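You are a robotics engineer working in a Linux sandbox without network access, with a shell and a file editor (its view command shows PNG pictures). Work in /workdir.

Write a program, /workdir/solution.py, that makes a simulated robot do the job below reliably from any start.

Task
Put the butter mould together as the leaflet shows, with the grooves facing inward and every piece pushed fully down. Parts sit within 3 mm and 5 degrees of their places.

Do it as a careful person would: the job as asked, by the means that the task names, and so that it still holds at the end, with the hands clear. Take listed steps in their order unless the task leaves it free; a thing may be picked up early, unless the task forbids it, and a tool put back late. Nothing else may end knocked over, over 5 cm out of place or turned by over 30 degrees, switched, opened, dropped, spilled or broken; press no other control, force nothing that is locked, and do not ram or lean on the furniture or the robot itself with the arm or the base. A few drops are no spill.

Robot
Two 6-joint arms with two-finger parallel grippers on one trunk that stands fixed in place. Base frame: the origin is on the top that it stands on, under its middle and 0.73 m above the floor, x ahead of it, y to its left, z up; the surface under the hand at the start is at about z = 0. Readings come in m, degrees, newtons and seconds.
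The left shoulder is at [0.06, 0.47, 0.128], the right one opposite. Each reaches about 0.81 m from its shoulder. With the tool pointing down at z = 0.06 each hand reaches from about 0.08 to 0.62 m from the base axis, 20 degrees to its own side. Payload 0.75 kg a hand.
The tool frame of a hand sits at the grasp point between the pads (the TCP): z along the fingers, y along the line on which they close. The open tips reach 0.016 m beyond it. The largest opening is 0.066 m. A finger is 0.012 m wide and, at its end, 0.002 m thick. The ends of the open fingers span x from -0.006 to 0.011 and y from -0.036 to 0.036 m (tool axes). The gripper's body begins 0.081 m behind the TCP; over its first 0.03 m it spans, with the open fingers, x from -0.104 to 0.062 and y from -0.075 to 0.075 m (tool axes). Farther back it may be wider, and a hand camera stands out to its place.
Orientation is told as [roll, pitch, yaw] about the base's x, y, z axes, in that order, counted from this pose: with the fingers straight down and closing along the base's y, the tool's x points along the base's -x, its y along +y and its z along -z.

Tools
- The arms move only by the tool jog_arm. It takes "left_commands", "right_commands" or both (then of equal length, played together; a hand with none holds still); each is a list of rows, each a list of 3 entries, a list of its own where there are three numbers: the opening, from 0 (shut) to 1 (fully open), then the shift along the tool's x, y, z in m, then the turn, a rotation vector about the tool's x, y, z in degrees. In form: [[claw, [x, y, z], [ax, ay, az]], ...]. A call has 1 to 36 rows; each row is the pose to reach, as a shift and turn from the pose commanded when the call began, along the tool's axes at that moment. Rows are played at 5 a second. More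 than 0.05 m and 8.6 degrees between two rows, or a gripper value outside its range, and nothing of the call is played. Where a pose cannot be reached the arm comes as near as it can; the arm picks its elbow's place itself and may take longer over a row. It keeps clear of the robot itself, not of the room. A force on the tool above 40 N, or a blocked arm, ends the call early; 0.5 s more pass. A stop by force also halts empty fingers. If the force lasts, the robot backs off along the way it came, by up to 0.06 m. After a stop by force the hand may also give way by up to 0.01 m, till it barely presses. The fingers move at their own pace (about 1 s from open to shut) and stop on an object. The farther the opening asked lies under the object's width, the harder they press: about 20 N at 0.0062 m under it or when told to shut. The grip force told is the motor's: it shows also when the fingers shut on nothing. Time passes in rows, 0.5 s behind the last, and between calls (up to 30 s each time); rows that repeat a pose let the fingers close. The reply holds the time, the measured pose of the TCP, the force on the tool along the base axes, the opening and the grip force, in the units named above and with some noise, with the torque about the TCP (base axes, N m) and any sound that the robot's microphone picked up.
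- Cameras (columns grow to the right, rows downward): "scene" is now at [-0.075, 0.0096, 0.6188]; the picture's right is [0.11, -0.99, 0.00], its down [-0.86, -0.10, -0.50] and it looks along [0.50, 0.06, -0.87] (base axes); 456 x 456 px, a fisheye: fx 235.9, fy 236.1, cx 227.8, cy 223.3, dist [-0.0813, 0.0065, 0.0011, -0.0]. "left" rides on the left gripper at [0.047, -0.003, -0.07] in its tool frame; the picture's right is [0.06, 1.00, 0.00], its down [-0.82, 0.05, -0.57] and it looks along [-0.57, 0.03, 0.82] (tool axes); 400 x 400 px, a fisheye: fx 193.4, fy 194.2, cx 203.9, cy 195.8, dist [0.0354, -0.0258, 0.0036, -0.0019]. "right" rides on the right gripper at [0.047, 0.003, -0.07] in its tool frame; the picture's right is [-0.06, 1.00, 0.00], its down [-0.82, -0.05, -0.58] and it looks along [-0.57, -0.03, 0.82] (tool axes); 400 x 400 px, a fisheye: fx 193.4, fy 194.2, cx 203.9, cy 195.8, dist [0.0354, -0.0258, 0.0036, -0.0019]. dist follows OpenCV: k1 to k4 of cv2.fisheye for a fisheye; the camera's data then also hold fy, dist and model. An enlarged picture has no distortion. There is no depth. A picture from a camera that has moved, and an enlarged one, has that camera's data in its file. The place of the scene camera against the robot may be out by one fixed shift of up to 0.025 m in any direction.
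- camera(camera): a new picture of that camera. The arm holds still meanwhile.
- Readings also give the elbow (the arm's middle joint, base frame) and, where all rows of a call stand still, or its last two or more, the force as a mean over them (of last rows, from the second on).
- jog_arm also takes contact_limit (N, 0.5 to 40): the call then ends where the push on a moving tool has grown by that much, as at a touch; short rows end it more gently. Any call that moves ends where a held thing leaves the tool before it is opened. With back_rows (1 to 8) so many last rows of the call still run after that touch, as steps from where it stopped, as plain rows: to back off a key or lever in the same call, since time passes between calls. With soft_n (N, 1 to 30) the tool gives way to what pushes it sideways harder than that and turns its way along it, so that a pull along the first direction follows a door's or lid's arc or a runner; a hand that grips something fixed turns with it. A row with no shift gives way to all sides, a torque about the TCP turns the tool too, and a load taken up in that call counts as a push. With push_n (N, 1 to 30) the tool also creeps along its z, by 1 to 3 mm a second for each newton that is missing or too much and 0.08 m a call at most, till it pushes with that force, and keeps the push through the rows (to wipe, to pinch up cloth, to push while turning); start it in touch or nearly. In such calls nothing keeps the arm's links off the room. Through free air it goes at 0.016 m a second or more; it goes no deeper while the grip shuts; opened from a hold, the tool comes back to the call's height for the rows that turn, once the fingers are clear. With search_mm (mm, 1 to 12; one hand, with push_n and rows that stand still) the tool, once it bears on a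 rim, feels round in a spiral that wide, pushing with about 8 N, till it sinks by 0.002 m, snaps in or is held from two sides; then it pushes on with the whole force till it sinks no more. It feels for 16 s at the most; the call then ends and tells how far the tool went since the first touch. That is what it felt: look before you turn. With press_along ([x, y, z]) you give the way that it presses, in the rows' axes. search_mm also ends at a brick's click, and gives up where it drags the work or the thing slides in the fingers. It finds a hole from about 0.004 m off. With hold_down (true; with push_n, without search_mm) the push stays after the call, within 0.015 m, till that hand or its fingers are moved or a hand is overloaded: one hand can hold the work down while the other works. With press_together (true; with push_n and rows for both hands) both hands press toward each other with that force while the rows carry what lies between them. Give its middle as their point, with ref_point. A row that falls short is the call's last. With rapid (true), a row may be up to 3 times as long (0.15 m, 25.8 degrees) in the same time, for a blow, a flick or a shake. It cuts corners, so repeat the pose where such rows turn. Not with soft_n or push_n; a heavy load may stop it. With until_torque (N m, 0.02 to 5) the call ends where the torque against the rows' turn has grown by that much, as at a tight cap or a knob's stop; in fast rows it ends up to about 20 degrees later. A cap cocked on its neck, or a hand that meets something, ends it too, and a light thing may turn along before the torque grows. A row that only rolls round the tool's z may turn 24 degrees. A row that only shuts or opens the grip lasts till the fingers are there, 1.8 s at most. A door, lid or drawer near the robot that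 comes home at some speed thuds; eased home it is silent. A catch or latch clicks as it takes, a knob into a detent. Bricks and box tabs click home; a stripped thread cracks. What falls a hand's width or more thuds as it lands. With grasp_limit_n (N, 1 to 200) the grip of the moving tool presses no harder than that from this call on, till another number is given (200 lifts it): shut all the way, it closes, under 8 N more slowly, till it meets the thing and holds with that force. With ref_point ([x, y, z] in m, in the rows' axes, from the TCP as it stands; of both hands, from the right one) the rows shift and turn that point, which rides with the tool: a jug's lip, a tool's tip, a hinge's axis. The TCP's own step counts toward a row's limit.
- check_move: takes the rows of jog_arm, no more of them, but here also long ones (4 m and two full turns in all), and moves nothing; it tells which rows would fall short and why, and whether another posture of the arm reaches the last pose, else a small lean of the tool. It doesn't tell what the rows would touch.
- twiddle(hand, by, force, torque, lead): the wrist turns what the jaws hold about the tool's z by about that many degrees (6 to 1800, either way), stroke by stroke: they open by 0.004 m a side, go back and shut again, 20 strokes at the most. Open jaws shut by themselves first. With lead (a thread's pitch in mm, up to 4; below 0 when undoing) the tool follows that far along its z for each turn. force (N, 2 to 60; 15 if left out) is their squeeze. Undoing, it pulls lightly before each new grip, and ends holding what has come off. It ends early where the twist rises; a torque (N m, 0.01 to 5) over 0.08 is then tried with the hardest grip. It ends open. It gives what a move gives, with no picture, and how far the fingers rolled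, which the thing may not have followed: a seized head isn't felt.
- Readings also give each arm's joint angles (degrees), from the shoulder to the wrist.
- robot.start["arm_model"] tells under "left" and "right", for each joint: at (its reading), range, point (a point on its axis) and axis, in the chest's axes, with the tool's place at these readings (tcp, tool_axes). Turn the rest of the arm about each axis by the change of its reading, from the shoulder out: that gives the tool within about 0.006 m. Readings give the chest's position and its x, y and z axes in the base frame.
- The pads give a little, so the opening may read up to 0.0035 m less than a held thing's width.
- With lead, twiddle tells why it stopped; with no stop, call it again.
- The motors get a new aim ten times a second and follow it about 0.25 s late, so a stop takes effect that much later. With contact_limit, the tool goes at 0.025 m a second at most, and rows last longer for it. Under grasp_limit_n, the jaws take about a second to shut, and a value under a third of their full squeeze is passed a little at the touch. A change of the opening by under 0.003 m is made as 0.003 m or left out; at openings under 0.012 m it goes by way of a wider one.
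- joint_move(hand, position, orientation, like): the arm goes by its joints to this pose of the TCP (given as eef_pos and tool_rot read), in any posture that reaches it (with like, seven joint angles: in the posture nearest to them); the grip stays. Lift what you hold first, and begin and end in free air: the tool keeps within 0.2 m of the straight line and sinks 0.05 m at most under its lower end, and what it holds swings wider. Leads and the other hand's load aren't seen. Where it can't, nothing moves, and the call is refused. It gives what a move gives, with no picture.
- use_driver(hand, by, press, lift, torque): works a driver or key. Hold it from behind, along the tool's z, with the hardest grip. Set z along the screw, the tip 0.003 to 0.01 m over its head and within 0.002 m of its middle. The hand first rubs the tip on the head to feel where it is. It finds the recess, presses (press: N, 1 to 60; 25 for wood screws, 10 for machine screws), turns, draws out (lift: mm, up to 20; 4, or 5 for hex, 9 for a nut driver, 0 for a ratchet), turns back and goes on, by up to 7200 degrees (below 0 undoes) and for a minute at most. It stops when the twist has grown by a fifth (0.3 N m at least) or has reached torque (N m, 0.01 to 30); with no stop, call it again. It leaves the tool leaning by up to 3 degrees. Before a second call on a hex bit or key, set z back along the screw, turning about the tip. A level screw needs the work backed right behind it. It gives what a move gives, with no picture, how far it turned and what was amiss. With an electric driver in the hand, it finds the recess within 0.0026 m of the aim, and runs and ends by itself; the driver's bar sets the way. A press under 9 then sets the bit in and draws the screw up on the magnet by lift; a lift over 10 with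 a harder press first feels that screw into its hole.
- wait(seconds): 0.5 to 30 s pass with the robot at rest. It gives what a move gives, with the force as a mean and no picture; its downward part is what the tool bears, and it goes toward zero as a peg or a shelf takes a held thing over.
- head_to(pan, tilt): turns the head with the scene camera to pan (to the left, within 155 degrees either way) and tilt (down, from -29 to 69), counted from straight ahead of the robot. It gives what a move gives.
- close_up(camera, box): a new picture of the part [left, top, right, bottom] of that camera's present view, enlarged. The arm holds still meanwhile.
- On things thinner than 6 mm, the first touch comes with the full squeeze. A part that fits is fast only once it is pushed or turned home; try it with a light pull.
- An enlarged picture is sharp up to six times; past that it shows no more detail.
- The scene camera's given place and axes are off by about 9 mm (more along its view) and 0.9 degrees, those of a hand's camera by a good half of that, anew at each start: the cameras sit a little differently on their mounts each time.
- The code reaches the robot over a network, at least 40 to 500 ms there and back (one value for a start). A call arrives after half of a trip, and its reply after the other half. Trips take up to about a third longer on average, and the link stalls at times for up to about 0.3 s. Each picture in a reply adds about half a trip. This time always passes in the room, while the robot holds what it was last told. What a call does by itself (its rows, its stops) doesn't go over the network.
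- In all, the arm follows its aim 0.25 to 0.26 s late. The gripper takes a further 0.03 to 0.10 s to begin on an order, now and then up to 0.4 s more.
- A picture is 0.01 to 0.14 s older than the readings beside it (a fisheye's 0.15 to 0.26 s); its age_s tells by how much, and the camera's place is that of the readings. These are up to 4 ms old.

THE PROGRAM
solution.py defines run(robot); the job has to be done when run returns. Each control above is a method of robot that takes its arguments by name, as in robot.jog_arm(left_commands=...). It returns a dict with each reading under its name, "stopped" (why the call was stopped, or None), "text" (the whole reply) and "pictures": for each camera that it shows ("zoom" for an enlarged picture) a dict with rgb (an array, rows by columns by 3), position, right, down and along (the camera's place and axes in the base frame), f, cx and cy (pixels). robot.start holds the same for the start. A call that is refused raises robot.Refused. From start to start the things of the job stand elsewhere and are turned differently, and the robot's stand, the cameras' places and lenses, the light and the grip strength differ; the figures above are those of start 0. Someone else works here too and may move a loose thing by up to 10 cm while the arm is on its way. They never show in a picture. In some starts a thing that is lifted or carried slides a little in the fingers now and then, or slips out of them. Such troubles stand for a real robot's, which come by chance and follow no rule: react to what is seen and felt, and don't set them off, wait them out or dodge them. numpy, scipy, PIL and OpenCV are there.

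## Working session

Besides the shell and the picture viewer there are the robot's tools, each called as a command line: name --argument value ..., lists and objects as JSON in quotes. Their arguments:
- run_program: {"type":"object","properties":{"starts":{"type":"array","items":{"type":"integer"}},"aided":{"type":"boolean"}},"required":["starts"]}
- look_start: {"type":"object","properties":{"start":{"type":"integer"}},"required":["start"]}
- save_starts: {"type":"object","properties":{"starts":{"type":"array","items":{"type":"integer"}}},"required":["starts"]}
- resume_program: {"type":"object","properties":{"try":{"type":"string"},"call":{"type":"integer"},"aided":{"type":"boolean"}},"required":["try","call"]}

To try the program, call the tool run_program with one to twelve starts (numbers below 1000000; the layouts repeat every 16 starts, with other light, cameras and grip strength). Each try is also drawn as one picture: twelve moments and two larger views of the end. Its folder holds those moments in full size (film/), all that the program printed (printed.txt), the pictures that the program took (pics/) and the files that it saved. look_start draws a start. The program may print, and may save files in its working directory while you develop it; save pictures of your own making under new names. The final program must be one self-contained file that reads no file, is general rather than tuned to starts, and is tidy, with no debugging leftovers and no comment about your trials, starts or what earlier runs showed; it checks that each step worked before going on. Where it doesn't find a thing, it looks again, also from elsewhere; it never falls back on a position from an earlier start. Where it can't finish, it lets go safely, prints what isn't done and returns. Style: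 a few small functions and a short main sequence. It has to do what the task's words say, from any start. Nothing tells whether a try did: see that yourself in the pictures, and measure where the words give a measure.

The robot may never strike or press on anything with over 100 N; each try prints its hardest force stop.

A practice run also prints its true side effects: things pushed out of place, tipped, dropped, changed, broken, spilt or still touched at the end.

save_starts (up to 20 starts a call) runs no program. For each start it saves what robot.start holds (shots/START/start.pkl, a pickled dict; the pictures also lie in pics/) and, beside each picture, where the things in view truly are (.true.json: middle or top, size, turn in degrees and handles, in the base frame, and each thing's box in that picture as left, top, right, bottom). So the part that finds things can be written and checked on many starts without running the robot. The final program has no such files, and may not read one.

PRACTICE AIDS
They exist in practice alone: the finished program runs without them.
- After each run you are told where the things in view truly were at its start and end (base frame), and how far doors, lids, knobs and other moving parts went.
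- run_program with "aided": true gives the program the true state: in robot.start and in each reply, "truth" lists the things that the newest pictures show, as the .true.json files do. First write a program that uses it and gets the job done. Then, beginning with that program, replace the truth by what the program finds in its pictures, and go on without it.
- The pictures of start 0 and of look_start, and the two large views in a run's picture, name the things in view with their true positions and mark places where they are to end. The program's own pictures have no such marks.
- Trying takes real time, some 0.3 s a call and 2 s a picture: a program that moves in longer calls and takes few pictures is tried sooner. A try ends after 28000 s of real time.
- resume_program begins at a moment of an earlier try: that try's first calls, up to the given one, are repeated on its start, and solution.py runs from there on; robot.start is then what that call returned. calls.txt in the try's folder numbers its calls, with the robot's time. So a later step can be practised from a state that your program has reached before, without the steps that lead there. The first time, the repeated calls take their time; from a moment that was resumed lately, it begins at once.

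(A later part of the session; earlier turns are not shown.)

View /workdir/runs/013_start12/film.png

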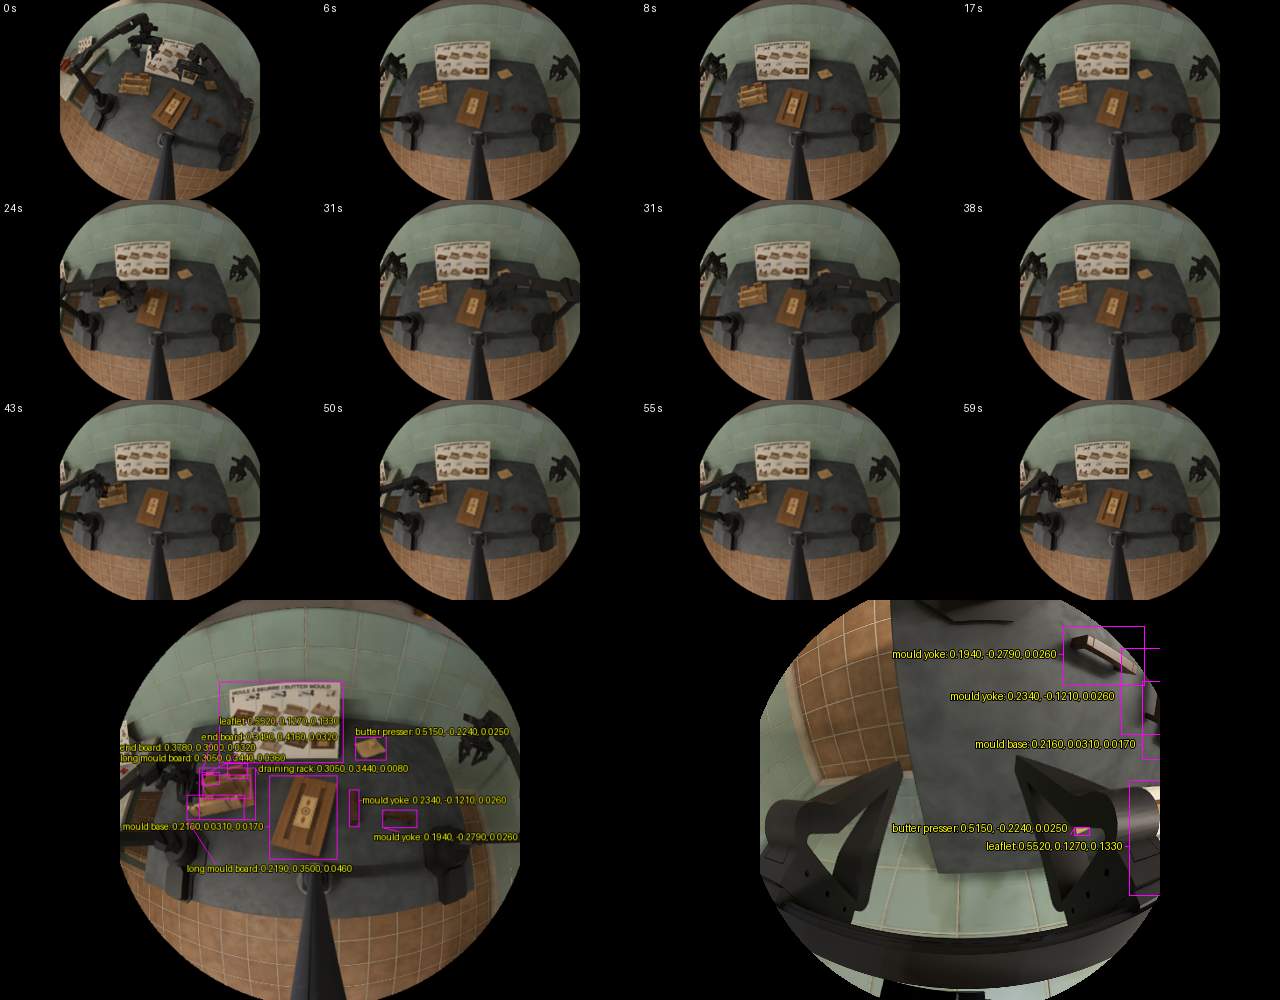

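```bash
cd /workdir; wc -l src/*; cat src/a_geometry.py src/b_vision.py
```

```text
  170 src/a_geometry.py
  213 src/b_vision.py
  175 src/c_arm.py
  184 src/d_bench.py
  151 src/e_plan.py
  177 src/f_task.py
   43 src/z_debug.py
 1113 total
"""Puts the butter mould together: long boards, end boards, yokes, presser.

Every part is a model of blocks whose edges are fitted to the pictures. One hand
carries a part while the other watches it from the side.
"""
import itertools

import cv2
import numpy as np
from scipy.spatial.transform import Rotation

MM, DEG = 1e-3, np.pi / 180
inv, norm = np.linalg.inv, np.linalg.norm
RANDOM = np.random.default_rng(0)


class Trouble(Exception):
    """A step did not go as planned."""


# ---------------------------------------------------------------- geometry

def shift(x=0.0, y=0.0, z=0.0):
    pose = np.eye(4)
    pose[:3, 3] = x, y, z
    return pose


def turn(axis, angle):
    i, j = {'x': (1, 2), 'y': (2, 0), 'z': (0, 1)}[axis]
    pose = np.eye(4)
    pose[i, i] = pose[j, j] = np.cos(angle)
    pose[j, i], pose[i, j] = np.sin(angle), -np.sin(angle)
    return pose


def apply(pose, points):
    return points @ pose[:3, :3].T + pose[:3, 3]


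def nudged(pose, step):
    """The pose shifted by step[:3] and turned about its own origin by step[3:]."""
    result = shift(*(pose[:3, 3] + step[:3]))
    result[:3, :3] = cv2.Rodrigues(np.array(step[3:], float))[0] @ pose[:3, :3]
    return result


def step_between(a, b):
    return np.r_[b[:3, 3] - a[:3, 3], Rotation.from_matrix(b[:3, :3] @ a[:3, :3].T).as_rotvec()]


def spread(mm, degrees, flat=False):
    """Uncertainty of a pose; a flat one keeps its height and stays level."""
    return np.repeat([mm * MM, degrees * DEG], 3) * ([1, 1, 1e-4, 1e-4, 1e-4, 1] if flat else 1)


def block(x, y, z, x_end=None, y_end=None):
    """Corners of a block from its ranges in mm; it may taper to other ranges at the second z."""
    faces = sorted([(z[0], x, y), (z[1], x_end or x, y_end or y)])
    return MM * np.array([[[(sorted(xs)[i], sorted(ys)[j], h) for h, xs, ys in faces]
                           for j in (0, 1)] for i in (0, 1)])


class Shape:
    """A union of blocks, with points along its edges. Rough blocks only hide and collide."""

    def __init__(self, blocks, rough=(), spacing=3 * MM):
        corners = np.array([*blocks, *rough])
        faces = np.stack([corners.take(side, axis) for axis in (1, 2, 3) for side in (0, 1)], 1)
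        normals = np.cross(faces[:, :, 1, 1] - faces[:, :, 0, 0], faces[:, :, 1, 0] - faces[:, :, 0, 1])
        middles = faces.mean((2, 3))
        outward = np.sign(((middles - middles.mean(1, keepdims=True)) * normals).sum(2, keepdims=True))
        normals *= outward / norm(normals, axis=2, keepdims=True)
        self.normals = normals.transpose(1, 0, 2).reshape(-1, 3)
        self.offsets = (normals * middles).sum(2).T.reshape(-1, 1)
        self.corners = corners.reshape(-1, 8, 3)
        self.low, self.high = corners.min((0, 1, 2, 3)), corners.max((0, 1, 2, 3))
        self.middle, self.radius = (self.low + self.high) / 2, norm(self.high - self.low) / 2
        self.points, self.tangents = self._edges(corners[:len(blocks)], normals, spacing)
        self.outline = self._edges(corners, normals, max(3 * spacing, self.radius / 12))[0]

    def _edges(self, corners, normals, spacing):
        found = [np.empty((0, 6))]
        for b, axis, i, j in itertools.product(range(len(corners)), range(3), (0, 1), (0, 1)):
            start, end = np.moveaxis(corners[b], axis, 0)[:, i, j]
            count = max(2, round(norm(end - start) / spacing))
            points = start + np.outer((np.arange(count) + 0.5) / count, end - start)
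            m, n = (normals[b, 2 * other + side] for other, side in zip(np.delete(range(3), axis), (i, j)))
            filled = sum(self.distance(points + 5e-5 * (s * m + t * n)) < 0 for s in (-1, 1) for t in (-1, 1))
            found.append(np.c_[points, np.tile((end - start) / norm(end - start), (count, 1))][filled % 2 == 1])
        return np.hsplit(np.vstack(found), 2)

    def distance(self, points):
        return (self.normals @ points.T - self.offsets).reshape(6, -1, len(points)).max(0).min(0)

    def hides(self, eye, points, margin):
        """Which points lie behind the shape, grown by the margin, as seen from the eye."""
        rate = self.normals @ (points - eye).T
        reach = (self.offsets + margin - (self.normals @ eye)[:, None]) / (rate + 1e-12)
        enter = np.where(rate + 1e-12 < 0, reach, -9).reshape(6, -1, len(points)).max(0)
        leave = np.where(rate + 1e-12 > 0, reach, 9).reshape(6, -1, len(points)).min(0)
        return ((enter < leave) & (enter > 0) & (enter < 0.998)).any(0)


class Frame:
    """A pose that hangs on a parent frame (None: the robot's base) and may carry a shape."""

    def __init__(self, name, local=None, parent=None, shape=None, margin=-0.03 * MM):
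        self.name, self.parent, self.shape, self.margin = name, parent, shape, margin
        self.local = np.eye(4) if local is None else local

    @property
    def parent_pose(self):
        return self.parent.pose if self.parent else np.eye(4)

    @property
    def pose(self):
        return self.parent_pose @ self.local

    @property
    def chain(self):
        return [self] + (self.parent.chain if self.parent else [])

    def put(self, pose, parent=None):
        self.parent = parent
        self.local = inv(self.parent_pose) @ pose


def clearance(movers, obstacles):
    """The least gap between two lists of frames with shapes, up to 5 cm."""
    least = 0.05
    fixed = [(b.shape, inv(b.pose)) for b in obstacles]
    for a in movers:
        pose = a.pose
        for shape, back in fixed:
            relative = back @ pose
            middle = apply(relative, a.shape.middle)
            if norm(middle - middle.clip(shape.low, shape.high)) < a.shape.radius + least:
                least = min(least, shape.distance(apply(relative, a.shape.outline)).min(),
                            a.shape.distance(apply(inv(relative), shape.outline)).min())
    return least


# ---------------------------------------------------------------- the things, in mm from their feet

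SIDES = (-1, 1)
BASE = Shape(
    [block((-130, 130), (-75, 75), (0, 20)), block((-103, 103), (-26.75, 26.75), (20, 28)),
     block((-54, 54), (-26.5, 26.5), (28, 34))]
    + [block((-130, 130), (42.25 * s, 75 * s), (20, 28)) for s in SIDES]
    + [block((103 * s, 130 * s), (-42.25, 42.25), (20, 28)) for s in SIDES])
LONG_BOARD = Shape(
    [block((-54.25, 54.25), (-7, 7), (0, 60))]
    + [block((a * s, b * s), (face, 7), (0, top)) for s in SIDES for a, b, face, top in
       ((54.25, 65.75, -2, 60), (65.75, 71, -7, 60), (71, 91, -7, 52), (91, 102, -7, 60))])
END_BOARD = Shape([block((-31.5, 31.5), (-4.9, 4.9), (0.3, 51.7))], spacing=2 * MM)
YOKE = Shape([block((-42.3, 42.3), (-9, 9), (26, 51))]
             + [block((42.3 * s, 55 * s), (-9, 9), (0, 51)) for s in SIDES], spacing=2 * MM)
PRESSER = Shape(
    [block((-53.5, 53.5), (-26.3, 26.3), (0, 12)), block((-53.5, 53.5), (-41.5, 41.5), (12, 18))],
    rough=[block((-13, 13), (-13, 13), (18, 50))], spacing=2 * MM)
RACK = Shape(
    [block((-115, 115), (-85, 85), (0, 6))]
    + [block((42 * s, 78 * s), y, (6, 16)) for s in SIDES
       for y in ((-85, -67.5), (-52, -8.5), (8.5, 53.5), (65.5, 85))])
LEAFLET = Shape([block((-210, 210), (-96, -93), (0, 120), y_end=(-27, -24))],
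                rough=[block((-210, 210), (-27, -24), (120, 265), y_end=(56.4, 59.4))], spacing=5 * MM)
POLE = Shape([], rough=[block((-50, 50), (-50, 50), (0, 45)), block((-35, 32), (-30, 30), (45, 500), (-140, -80))])
ARM_FOOT = Shape([], rough=[block((-260, 105), (-105, 105), (0, 22)), block((-75, 75), (-75, 75), (22, 165))])
TABLE = Shape([], rough=[block((-100, 800), (-700, 700), (-60, 0))])


# ---------------------------------------------------------------- fitting shapes to pictures

class View:
    """An undistorted picture together with the frame of its camera."""

    def __init__(self, camera, image, focal, centre):
        self.camera, self.focal, self.centre = camera, focal, np.array(centre)
        self.image = cv2.GaussianBlur(np.float32(image), (0, 0), 0.7)
        self.size = np.array(image.shape[1::-1])
        changes = norm(np.diff(self.image[::4], axis=1), axis=2)
        self.grain = np.percentile(changes[changes > 0], 40)
        self.chamfer = None

    def project(self, points):
        local = apply(inv(self.camera.pose), points)
        depth = np.maximum(local[..., 2], 5 * MM)
        return self.centre + self.focal * local[..., :2] / depth[..., None], depth

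    def slopes(self, points):
        """How the pixels of these points move as the points move."""
        pixels, depth = self.project(points)
        axes = self.camera.pose[:3, :3].T
        return (self.focal * axes[:2] - (pixels - self.centre)[:, :, None] * axes[2]) / depth[:, None, None]

    def contrast(self, brightness):
        """The least change per pixel that counts as an edge."""
        return np.maximum(0.025 * (brightness + 40), 2.6 * self.grain)

    def lookup(self, table, pixels, *layer):
        index = np.clip(pixels + 0.5, 0, self.size - 1).astype(int)
        return table[(*layer, index[..., 1], index[..., 0])]

    def edge_distance(self, pixels, directions):
        """Pixels to the nearest edge that runs about the same way."""
        if self.chamfer is None:
            dx, dy = (cv2.Sobel(self.image, -1, *order) / self.contrast(self.image) for order in ((1, 0), (0, 1)))
            edges = cv2.Canny(np.int16(dx * 10), np.int16(dy * 10), 60, 120, L2gradient=True) > 0
            doubled = np.arctan2(2 * (dx * dy).sum(2), (dx * dx - dy * dy).sum(2))
            self.chamfer = np.array([
                cv2.distanceTransform(np.uint8(~edges | (np.cos(doubled - k * np.pi / 6) < 0.85)), cv2.DIST_L2, 3)
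                for k in range(12)])
        layer = np.round(np.arctan2(directions[..., 0], -directions[..., 1]) * 12 / np.pi).astype(int) % 12
        return self.lookup(self.chamfer, pixels, layer)

    def edge_offset(self, pixels, normals, reach):
        """Offset along each normal to the likeliest edge within reach, or NaN."""
        steps = np.arange(-reach - 1, reach + 1.1, 0.5)
        line = pixels[:, None] + normals[:, None] * steps[:, None]
        beside = normals[:, None, ::-1] * [1.5, -1.5]
        profile = sum(cv2.remap(self.image, np.float32(line + k * beside), None, cv2.INTER_CUBIC,
                                borderMode=cv2.BORDER_REPLICATE) for k in (-1, 0, 1)) / 3
        slope = norm(profile[:, 2:] - profile[:, :-2], axis=2) / self.contrast(profile.mean((1, 2)))[:, None]
        before, here, after = slope[:, :-2], slope[:, 1:-1], slope[:, 2:]
        merit = np.minimum(here, 4) * np.exp(-1.4 * (steps[2:-2] / reach) ** 2)
        merit *= (here > before) & (here >= after) & (here > 1)
        best = np.arange(len(pixels)), merit.argmax(1)
        fine = (before - after)[best] / np.minimum((before - 2 * here + after)[best], -1e-6) / 4
        return np.where(merit[best] > 0, steps[2:-2][best[1]] + fine, np.nan)


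class Sighting:
    """The edge points of one thing that nothing hides in one view."""

    def __init__(self, view, thing, solids):
        self.view, self.thing = view, thing
        self.local, self.tangents = thing.shape.points, thing.shape.tangents
        points, pixels, directions = self.now()
        shown = np.flatnonzero((pixels > 4).all(1) & (pixels < view.size - 5).all(1)
                               & (norm(directions, axis=1) > 0.3 * view.focal / view.project(points)[1]))
        for solid in solids:
            if len(shown):
                back, margin = inv(solid.pose), -0.03 * MM if solid is thing else solid.margin
                eye = apply(back, view.camera.pose[:3, 3])
                shown = shown[~solid.shape.hides(eye, apply(back, points[shown]), margin)]
        self.local, self.tangents = self.local[shown], self.tangents[shown]

    def now(self):
        """The points in the room, their pixels and their edges' directions in the picture."""
        pose = self.thing.pose
        points = apply(pose, self.local)
        directions = np.einsum('nij,nj->ni', self.view.slopes(points), self.tangents @ pose[:3, :3].T)
        return points, self.view.project(points)[0], directions

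    def motion(self, frame, points):
        """How the pixels move as the frame is nudged."""
        sign = (frame in self.thing.chain) - (frame in self.view.camera.chain)
        axes = frame.parent_pose[:3, :3]
        slopes = sign * self.view.slopes(points) @ axes
        return np.concatenate([slopes, np.cross(((points - frame.pose[:3, 3]) @ axes)[:, None], slopes)], 2)

    def errors(self, reach):
        """Points, normals, pixel offsets to the picture's edges, and the offsets' expected size."""
        points, pixels, directions = self.now()
        normals = directions[:, ::-1] * [1, -1] / norm(directions, axis=1, keepdims=True)
        noise = np.hypot(0.4, 0.2 * MM * self.view.focal / self.view.project(points)[1])
        return points, normals, self.view.edge_offset(pixels, normals, reach), noise


def sightings(views, things, solids):
    every = (Sighting(view, thing, solids) for view in views for thing in things)
    return [seen for seen in every if len(seen.local) > 3]


def support(seen):
    """The share of the visible edge points that lie on edges in the pictures."""
    hits = [abs(offset) < 2 * noise for _, _, offset, noise in (s.errors(3) for s in seen)]
    return np.concatenate(hits).mean() if hits else 0.0


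def search(frame, sigma, seen):
    """Moves the frame, within its uncertainty, to where the edges match best."""
    share = -(-sum(len(s.local) for s in seen) // 350)
    parts = []
    for s in seen:
        points, pixels, directions = (a[::share] for a in s.now())
        parts.append((s.view, pixels, directions, s.motion(frame, points) * sigma))
    if not parts:
        return
    motion = np.concatenate([p[3] for p in parts]).reshape(-1, 6)
    stiffness = 2 * motion.T @ motion / len(motion)
    guesses = np.r_[np.zeros((1, 6)), RANDOM.normal(size=(3000, 6))]
    for blur in (8, 5, 3, 2):
        cost = sum(np.minimum(view.edge_distance(pixels + np.tensordot(guesses, moves, (1, 2)), directions),
                              blur).sum(1) for view, pixels, directions, moves in parts)
        cost = 2 * cost / len(motion) / blur + 0.004 * (guesses ** 2).sum(1)
        best = guesses[np.argsort(cost)[:5 * blur]]
        scatter = np.linalg.cholesky(inv(3 * np.eye(6) + stiffness / (0.35 * blur) ** 2))
        guesses = np.r_[best, np.repeat(best, 30, 0) + RANDOM.normal(size=(30 * len(best), 6)) @ scatter.T]
    frame.local = nudged(frame.local, best[0] * sigma)


def refine(free, seen, reaches=(4, 3, 2, 2)):
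    """Least-squares fit of the free frames {frame: sigma} to the edges. Returns their covariances."""
    start = {frame: frame.local for frame in free}
    sigma = np.concatenate(list(free.values()))
    information = np.eye(len(sigma))
    for reach in reaches if seen else ():
        rows, wanted = [], []
        for s in seen:
            points, normals, offset, noise = s.errors(reach)
            good = np.isfinite(offset)
            moves = np.concatenate([s.motion(frame, points) for frame in free], 2)
            rows.append((np.einsum('ni,nij->nj', normals, moves) * sigma / noise[:, None])[good])
            wanted.append((offset / noise)[good])
        rows, wanted = np.vstack(rows), np.concatenate(wanted)
        moved = np.concatenate([step_between(start[frame], frame.local) for frame in free]) / sigma
        change = np.zeros(len(sigma))
        for _ in range(5):
            weighted = rows.T * 0.2 / (1 + ((wanted - rows @ change) / (0.5 * reach)) ** 2)
            information = weighted @ rows + np.eye(len(sigma))
            change = np.linalg.solve(information, weighted @ wanted - moved)
        for frame, step in zip(free, (change * sigma).reshape(-1, 6)):
            frame.local = nudged(frame.local, step)
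    return inv(information) * np.outer(sigma, sigma)


# ---------------------------------------------------------------- finding things on the table

def mosaic(camera, pictures, focal=620.0):
    """Joins enlarged pictures of one camera into one view, evening out their exposure."""
    scales = [focal / p['f'] for p in pictures]
    starts = np.array([[-p['cx'] * k, -p['cy'] * k] for p, k in zip(pictures, scales)])
    ends = starts + [[(len(p['rgb']) - 1) * k] for p, k in zip(pictures, scales)]
    origin = starts.min(0)
    size = tuple(int(n) for n in ends.max(0) - origin)
    canvas = np.full((size[1], size[0], 3), np.nan, np.float32)
    for picture, k, start in zip(pictures, scales, starts - origin):
        tile = cv2.warpAffine(np.float32(picture['rgb']), np.c_[k * np.eye(2), start], size,
                              borderValue=[np.nan] * 3)
        gains = (canvas / (tile + 1e-3))[np.isfinite(canvas + tile).all(2)]
        canvas = np.where(np.isnan(canvas), tile * (np.median(gains, 0) if len(gains) else 1), canvas)
    return View(camera, np.where(np.isnan(canvas), np.nanmedian(canvas, (0, 1)), canvas), focal, -origin)


def colour_masks(view):
    """Where the view shows wood and where paper, judged against the grey of the table."""
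    tone = np.log(cv2.GaussianBlur(view.image, (0, 0), 1) + 8)
    tone -= np.median(view.lookup(tone, view.project(table_grid(20 * MM))[0]), 0)
    warmth = tone[..., 0] - tone[..., 2]
    labels = cv2.connectedComponents(cv2.dilate(np.uint8(warmth > 0.2), np.ones((7, 7))))[1]
    on_table = np.bincount(labels.ravel(), silhouette(view, table_grid(20 * MM)).ravel()) / np.bincount(labels.ravel())
    return (warmth > 0.2) & (on_table[labels] > 0.6), (tone[..., 2] > 0.45) & (warmth < 0.3)


def silhouette(view, points, canvas=None):
    canvas = np.zeros(view.size[::-1], np.uint8) if canvas is None else canvas
    return cv2.fillConvexPoly(canvas, cv2.convexHull(np.int32(view.project(points)[0].clip(-9999, 9999))), 1)


def table_grid(step):
    return np.array([(x, y, 0) for x in np.arange(-0.04, 0.7, step) for y in np.arange(-0.56, 0.561, step)])


def candidates(view, points, tangents, mask, spots, count=6):
    """Turns and places of a set of edge points that lie within the mask and on edges, best first."""
    mask = cv2.dilate(np.uint8(mask), np.ones((7, 7)))
    spots = spots[view.lookup(mask, view.project(spots + points.mean(0) * [0, 0, 1])[0]) > 0]
    few, some = (np.linspace(0, len(points) - 1, n).astype(int) for n in (16, 120))
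    found = []
    for yaw in np.arange(0, 360, 5) * DEG:
        turned, along = (apply(turn('z', yaw), a) for a in (points, tangents))
        near = spots[view.lookup(mask, view.project(spots[:, None] + turned[few])[0]).mean(1) > 0.8]
        pixels = view.project(near[:, None] + turned[some])[0]
        directions = view.project(near[:, None] + turned[some] + along[some] * MM)[0] - pixels
        cost = np.minimum(view.edge_distance(pixels, directions), 6).mean(1) - 6 * view.lookup(mask, pixels).mean(1)
        found += [(cost[i], yaw, near[i]) for i in np.argsort(cost)[:count]]
    kept = []
    for _, yaw, spot in sorted(found, key=lambda f: f[0]):
        if len(kept) < count and all(norm(spot - s) > 12 * MM or np.cos(yaw - y) < 0.97 for y, s in kept):
            kept.append((yaw, spot))
    return [shift(*spot) @ turn('z', yaw) for yaw, spot in kept]
```

```bash
cd /workdir; cat src/c_arm.py src/d_bench.py
```

```text
# ---------------------------------------------------------------- the arms

UPPER_ARM, FOREARM, WRIST, KINK = np.hypot(0.3, 0.06), 0.3, 0.2, np.arctan2(0.06, 0.3)
LIMITS = DEG * np.array([(-165, 165), (-85, 78), (8, 160), (-165, 165), (-100, 121), (-168, 168)])
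FINGERS_DOWN = np.diag([-1.0, 1, -1, 1])
FULL_OPENING = 66 * MM
FINGERTIP = np.array([2.8, 0, 16]) * MM
FINGER = Shape([], rough=[block((-2, 8), (0, 2.3), (16, -45), (-25, 30), (5.5, 29)),
                          block((-25, 30), (5.5, 31), (-45, -78))], spacing=1.5 * MM)
PALM = Shape([], rough=[block((-28, 30), (-80, 80), (-78, -104)), block((30, 62), (-18, 18), (-72, -100)),
                        block((-110, -30), (-27, 27), (-92, -150)), block((-32, 32), (-36, 36), (-104, -200))])
LINKS = (Shape([], rough=[block((-60, 35), (-35, 35), (150, 335))]),
         Shape([], rough=[block((-35, 35), (-38, 38), (-30, 335))]))


def finger_marks():
    """The finger with the three edges that outline it for its own hand's camera."""
    shape = Shape([], rough=[block((0, 1), (1, 2), (0, 1))])
    lines = MM * np.array([[(-14.5, 3.5, -20), (-1.65, 0, 16)], [(-1.65, 0, 16), (7.2, 0, 16)],
                           [(8.25, 1.9, 16), (15.4, 17.8, -20)]])
    shape.points = np.vstack([np.linspace(a, b, 30)[1:-1] for a, b in lines])
    shape.tangents = np.repeat([(b - a) / norm(b - a) for a, b in lines], 28, 0)
    return shape


def link_poses(shoulder, q):
    upper = shift(*shoulder) @ turn('z', q[0]) @ turn('y', q[1])
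    fore = upper @ shift(z=UPPER_ARM) @ turn('y', q[2])
    wrist = fore @ shift(z=FOREARM) @ turn('z', q[3]) @ turn('y', q[4]) @ turn('z', q[5])
    return upper, fore, wrist @ shift(z=WRIST)


def joints_for(shoulder, pose):
    """Joint angles for a tool pose; the elbow straightens where the pose is out of reach."""
    x, y, z = pose[:3, 3] - WRIST * pose[:3, 2] - shoulder
    waist = np.arctan2(y, x)
    elbow = np.arccos(np.clip((x * x + y * y + z * z - UPPER_ARM ** 2 - FOREARM ** 2)
                              / (2 * UPPER_ARM * FOREARM), -1, 1))
    lean = (np.arctan2(np.hypot(x, y), z)
            - np.arctan2(FOREARM * np.sin(elbow), UPPER_ARM + FOREARM * np.cos(elbow)))
    rest = (turn('z', waist) @ turn('y', lean + elbow)).T @ pose
    side = 1 if abs(np.arctan2(rest[1, 2], rest[0, 2])) < 120 * DEG else -1
    return np.array([waist, lean, elbow, np.arctan2(side * rest[1, 2], side * rest[0, 2]),
                     side * np.arccos(np.clip(rest[2, 2], -1, 1)), np.arctan2(side * rest[2, 1], -side * rest[2, 0])])


def within_reach(q):
    return bool(((q > LIMITS[:, 0]) & (q < LIMITS[:, 1])).all())


def listed(values):
    return [float(v) for v in values]


class Arm:
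    """One arm. `hand` is where its tool truly is: the readings, corrected by what its camera saw."""

    FRICTION = DEG * np.array([0.25, 0.4, 0.44, 0.11, 0.11, 0.24])

    def __init__(self, robot, name):
        self.robot, self.name = robot, name
        self.shoulder = np.add(robot.start['chest position'], robot.start['arm_model'][name]['point'][1])
        self.hand = Frame(name + ' hand')
        self.grip = Frame(name + ' grip', shift(*FINGERTIP), self.hand)
        self.held, self.claw = None, 1.0
        self.bias = np.zeros(9)
        self.droop = DEG * np.array([0, 0.75, 0.55, 0, 0, 0])
        self.read(robot.start)
        self.aim = self.q
        self.camera = Frame(name, inv(self.hand.pose) @ camera_pose(robot.start['pictures'][name]), self.hand)

    def read(self, reply):
        pose = shift(*reply[self.name + '_eef_pos'])
        pose[:3, :3] = Rotation.from_euler('xyz', reply[self.name + '_tool_rot'], degrees=True).as_matrix()
        self.q = joints_for(self.shoulder, pose @ FINGERS_DOWN)
        self.opening = reply[self.name + '_opening']
        self.hand.local = self.tool_at(self.q)
        self.reply = reply

    def tool_at(self, q, bias=None):
        bias = self.bias if bias is None else bias
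        return link_poses(self.shoulder + bias[6:], q + bias[:6])[2]

    def joints(self, pose):
        """The joint readings at which the tool truly has this pose."""
        return joints_for(self.shoulder + self.bias[6:], pose) - self.bias[:6]

    def learn(self):
        """Spreads the gap between the seen and the read hand over the joints and the shoulder's place."""
        scale = np.r_[[1.0] * 3, [3.0] * 3, [0.15] * 3]
        for _ in range(3):
            now = self.tool_at(self.q)
            slopes = np.array([step_between(now, self.tool_at(self.q, self.bias + 1e-5 * d)) / 1e-5
                               for d in np.diag(scale)]).T
            self.bias = self.bias + scale * (np.linalg.pinv(slopes) @ step_between(now, self.hand.local))

    def fingers(self, hand, opening, shape=FINGER):
        return [Frame('finger', np.diag([1.0, s, 1, 1]) @ shift(y=opening / 2), hand, shape, 1 * MM) for s in SIDES]

    def body(self, q=None, opening=None):
        """Links, palm and fingers, as they are or as they would be at other joint readings."""
        hand = self.hand if q is None else Frame('hand', self.tool_at(q))
        links = link_poses(self.shoulder, (self.q if q is None else q) + self.bias[:6])
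        return ([Frame('link', pose, None, shape, 5 * MM) for pose, shape in zip(links, LINKS)]
                + [Frame('palm', None, hand, PALM, 2 * MM)]
                + self.fingers(hand, self.opening if opening is None else opening))

    def load(self, q):
        """The held part as it would be at these joint readings."""
        if not self.held:
            return []
        return [Frame('load', self.tool_at(q) @ inv(self.hand.pose) @ self.held.pose, shape=self.held.shape)]

    def finish(self, reply):
        self.read(reply)
        if reply['stopped']:
            self.aim = None
            raise Trouble(f'{self.name} arm stopped: {reply["stopped"]}')

    def command(self, aim):
        """Sends the motors to an aim, by the joints."""
        pose = link_poses(self.shoulder, aim)[2]
        mirror = -1 if self.name == 'left' else 1
        like = np.array([mirror * aim[0], aim[1] - KINK, 0, aim[2] + KINK, mirror * aim[3], aim[4], mirror * aim[5]])
        angles = Rotation.from_matrix((pose @ FINGERS_DOWN)[:3, :3]).as_euler('xyz', degrees=True)
        try:
            reply = self.robot.joint_move(hand=self.name, position=listed(pose[:3, 3]),
                                          orientation=listed(angles), like=listed(like / DEG))
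        except self.robot.Refused as refusal:
            raise Trouble(f'{self.name} arm refused to move: {refusal}') from refusal
        self.aim = aim
        self.finish(reply)

    def swing(self, q):
        """Goes by the joints to these readings, allowing for droop and friction."""
        travel = q - self.q
        lag = self.FRICTION * np.clip(travel / DEG, -1, 1)
        self.command(q - self.droop + lag)
        self.droop = np.where(abs(travel) > 1.5 * DEG, self.q - self.aim + lag, self.droop)

    def glide(self, step, speed=0.05, claw=None, rest=0):
        """Moves the tool's aim straight by a shift and turn along the base's axes."""
        if self.aim is None:
            self.swing(self.q)
        self.claw = self.claw if claw is None else claw
        start = link_poses(self.shoulder, self.aim)[2]
        count = int(np.clip(np.ceil(max(norm(step[:3]) * 5 / speed, norm(step[3:]) / (4 * DEG))), 1, 30))
        rows = [[float(self.claw), listed(share * step[:3] @ start[:3, :3]),
                 listed(share * step[3:] @ start[:3, :3] / DEG)]
                for share in np.minimum(np.arange(1, count + rest + 1) / count, 1)]
        self.aim = joints_for(self.shoulder, nudged(start, step))
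        self.finish(self.robot.jog_arm(**{self.name + '_commands': rows}))

    def open_to(self, width):
        self.glide(np.zeros(6), claw=min(1, width / FULL_OPENING))

    def settle(self):
        self.read(self.robot.wait(seconds=0.5))

    def arrive(self, pose, badness):
        """Comes down to a pose, again and again till the joints stop close enough to it."""
        q = self.joints(pose)
        away = self.joints(shift(z=12 * MM) @ pose) - q
        away = np.where(away < -0.02 * DEG, -1, 1) * np.maximum(abs(away), 2 * self.FRICTION + 0.5 * DEG)
        aim = q - self.droop - self.FRICTION * np.sign(away)
        for attempt in range(6):
            self.command(aim + away)
            self.command(aim)
            self.droop = self.q - aim - self.FRICTION * np.sign(away)
            print('   arrive', attempt, (step_between(pose, self.hand.pose) / spread(1, 1)).round(2), round(badness(), 2))
            if badness() < 1 + 0.15 * attempt:
                return
            aim = aim + (q - self.q) / (1 + 0.4 * attempt)


# ---------------------------------------------------------------- the bench and what is seen of it

def camera_pose(picture):
    pose = shift(*picture['position'])
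    pose[:3, :3] = Rotation.from_matrix(np.c_[picture['right'], picture['down'], picture['along']]).as_matrix()
    return pose


class Bench:
    """The robot, the things on the table, and the looks that keep their poses up to date."""

    def __init__(self, robot):
        self.robot = robot
        self.arms = [Arm(robot, 'left'), Arm(robot, 'right')]
        self.scene, self.levelled = Frame('scene'), False
        self.leaflet, self.base = Frame('leaflet', shape=LEAFLET), Frame('base', shape=BASE)
        self.rack, self.presser = Frame('rack', shape=RACK), Frame('presser', shape=PRESSER)
        self.long_boards = [Frame('long board', shift(0, y, 0.006), self.rack, LONG_BOARD) for y in (-0.06, 0)]
        self.end_boards = [Frame('end board', shift(x, 0.06, 0.006), self.rack, END_BOARD) for x in (-0.06, 0.06)]
        self.yokes = [Frame('yoke', shape=YOKE) for _ in SIDES]
        self.everything = [self.leaflet, self.base, self.rack, *self.long_boards, self.presser, *self.yokes,
                           *self.end_boards]
        self.lost = set(self.everything)
        self.fixtures = [Frame('pole', shape=POLE)] + [
            Frame('foot', shift(*arm.shoulder[:2]), shape=ARM_FOOT) for arm in self.arms]

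    def other(self, arm):
        return self.arms[arm is self.arms[0]]

    def group(self, thing):
        """The thing and what stands on it."""
        return [t for t in self.everything if thing in t.chain]

    @property
    def things(self):
        """What is known to stand on the table, or on something there."""
        held = [arm.held for arm in self.arms]
        return [t for t in self.everything if t not in self.lost and t not in held]

    def solids(self):
        known = [t for t in self.everything if t not in self.lost]
        return known + self.fixtures[:1] + [piece for arm in self.arms for piece in arm.body()]

    def seen(self, views, things):
        return sightings(views, things, self.solids())

    def enlarge(self, camera, points):
        """An enlarged picture of the part of a camera's view that holds these points."""
        lens = self.robot.start['pictures'][camera.name]
        local = apply(inv(camera.pose), points)
        radial = norm(local[:, :2], axis=1) + 1e-9
        angle = np.minimum(np.arctan2(radial, local[:, 2]), 0.95)
        offsets = local[:, :2] * (lens['f'] * (angle + lens['dist'][0] * angle ** 3) / radial)[:, None]
        limit = (0.85 if camera is self.scene else 0.66) * lens['f']
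        box = np.clip([offsets.min(0) - 12, offsets.max(0) + 12], [[-limit], [30 - limit]], [[limit - 30], [limit]])
        box = np.clip(box + [lens['cx'], lens['cy']], 0, len(lens['rgb']) - 1)
        return self.robot.close_up(camera=camera.name, box=[int(v) for v in box.ravel()])['pictures']['zoom']

    def view(self, camera, things):
        picture = self.enlarge(camera, np.vstack([apply(t.pose, t.shape.outline) for t in things]))
        return View(camera, picture['rgb'], picture['f'], (picture['cx'], picture['cy']))

    def overview(self):
        tiles = [np.array([(x, y, 0) for x in xs for y in np.linspace(middle - 0.19, middle + 0.19, 3)])
                 for middle in (0, -0.38, 0.38) for xs in ((0.31, 0.7), (-0.04, 0.29))]
        return mosaic(self.scene, [self.enlarge(self.scene, points) for points in tiles])

    def fit(self, frame, sigma, views, things=None):
        """Moves a frame so that things (at first its own) match the views. Returns their support."""
        things = things or [t for t in self.group(frame) if t not in self.lost]
        search(frame, sigma, self.seen(views, things))
        seen = self.seen(views, things)
        refine({frame: sigma}, seen)
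        return support(seen)

    def unexplained(self, view, mask):
        covered = np.zeros(mask.shape, np.uint8)
        for solid in self.solids() + self.fixtures[1:]:
            for corners in solid.shape.corners:
                silhouette(view, apply(solid.pose, corners), covered)
        return cv2.morphologyEx(np.uint8(mask & (covered == 0)), cv2.MORPH_OPEN, np.ones((3, 3)))

    def find(self, thing, view, mask):
        """Searches the whole table for a lost thing, together with what stands on it."""
        group = self.group(thing)
        sigma = spread(4, 2.5, flat=True) + [0, 0, 0 if self.levelled else 12 * MM, 0, 0, 0]
        best, best_pose = 0.45, None
        for rest in rests(thing.shape):
            thing.put(rest)
            points = np.vstack([apply(t.pose, t.shape.points) for t in group])
            tangents = np.vstack([t.shape.tangents @ t.pose[:3, :3].T for t in group])
            on_top = ~np.any([t.shape.hides(apply(inv(t.pose), np.array([0, 0, 1.0])),
                                            apply(inv(t.pose), points), t.margin) for t in group], 0)
            for place in candidates(view, points[on_top], tangents[on_top], mask, table_grid(6 * MM)):
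                thing.put(place @ rest)
                self.lost -= set(group)
                quality = self.fit(thing, sigma, [view])
                self.lost |= set(group)
                if quality > best and clearance([thing], self.things + self.fixtures) > -12 * MM:
                    best, best_pose = quality, thing.pose
            if best > 0.65:
                break
        if best_pose is not None:
            thing.put(best_pose)
            self.lost -= set(group)

    def level(self, view):
        """Corrects the scene camera so that the things found stand on the table."""
        standing = [t for t in self.things if not t.parent]
        for thing in standing:
            ray = thing.pose[:3, 3] - self.scene.pose[:3, 3]
            thing.local = shift(*(-ray * thing.pose[2, 3] / ray[2])) @ thing.local
        for _ in range(2):
            refine({self.scene: spread(12, 0.8), **{t: spread(20, 3, flat=True) for t in standing}},
                   self.seen([view], set(self.things) - {self.leaflet}), (6, 5, 4, 3, 2))
            for thing in standing:
                self.fit(thing, spread(5, 1.5, flat=True), [view])
        self.levelled = True

    def survey(self):
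        """Checks every thing in the scene camera and searches for those that are not in their places."""
        view = self.overview()
        for thing in self.things:
            before = thing.local
            if thing not in self.lost and self.fit(thing, spread(2, 1.5, flat=True), [view]) < 0.45:
                thing.local = before
                self.lost |= set(self.group(thing))
        wood, paper = colour_masks(view)
        for thing in self.everything:
            if thing in self.lost:
                self.find(thing, view, paper if thing is self.leaflet else self.unexplained(view, wood))
        if not self.levelled:
            self.level(view)

    def calibrate(self, arm):
        """Finds where a hand and its camera truly are, from its half-open fingers over the base."""
        fingers = arm.fingers(arm.hand, arm.opening, finger_marks())
        view = self.view(arm.camera, fingers)
        search(arm.camera, spread(4.5, 0.4), sightings([view], fingers, []))
        seen = sightings([view], fingers, [])
        refine({arm.camera: spread(5, 0.4)}, seen)
        marks = support(seen)
        view = self.view(arm.camera, [self.base])
        self.fit(arm.hand, spread(12, 3.5), [view], self.things)
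        return min(marks, self.fit(arm.hand, spread(5, 1.5), [view], self.things))

    def look(self, arms, target, scene=False):
        """Fits the hands, and what they hold, to the target and its surroundings."""
        for arm in arms:
            arm.settle()
        around = self.group(target.chain[-1])
        loads = [arm.held for arm in arms if arm.held]
        views = [self.view(arm.camera, around + loads) for arm in arms]
        standing = around if loads and target is self.base else [t for t in self.things if t is not self.leaflet]
        free = {t: spread(0.4, 0.3, flat=True) for t in standing if t is not target.chain[-1]}
        for arm, view in zip(arms, views):
            if arm.held:
                self.fit(arm.grip, GRIP_DOUBT, [view], [arm.held])
                free[arm.grip] = GRIP_DOUBT / 2
            self.fit(arm.hand, spread(3, 1.2), [view], standing)
            free[arm.hand] = spread(2, 1)
        if scene:
            views.append(self.view(self.scene, around + loads))
            eye = Frame('scene', None, self.scene)
            views[-1].camera = eye
            self.fit(eye, spread(1.5, 0.15), views[-1:], standing)
            free[eye] = spread(1.5, 0.15)
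        for arm in arms:
            if arm.held:
                self.fit(arm.grip, GRIP_DOUBT / 2, views, [arm.held])
        seen = self.seen(views, standing + loads)
        self.covariance, self.free = refine(free, seen), free
        for arm in arms:
            arm.learn()
        return seen


GRIP_DOUBT = np.array([3 * MM, 0.8 * MM, 3 * MM, 2 * DEG, 4 * DEG, 1.2 * DEG])


def rests(shape):
    return [np.eye(4)]
```

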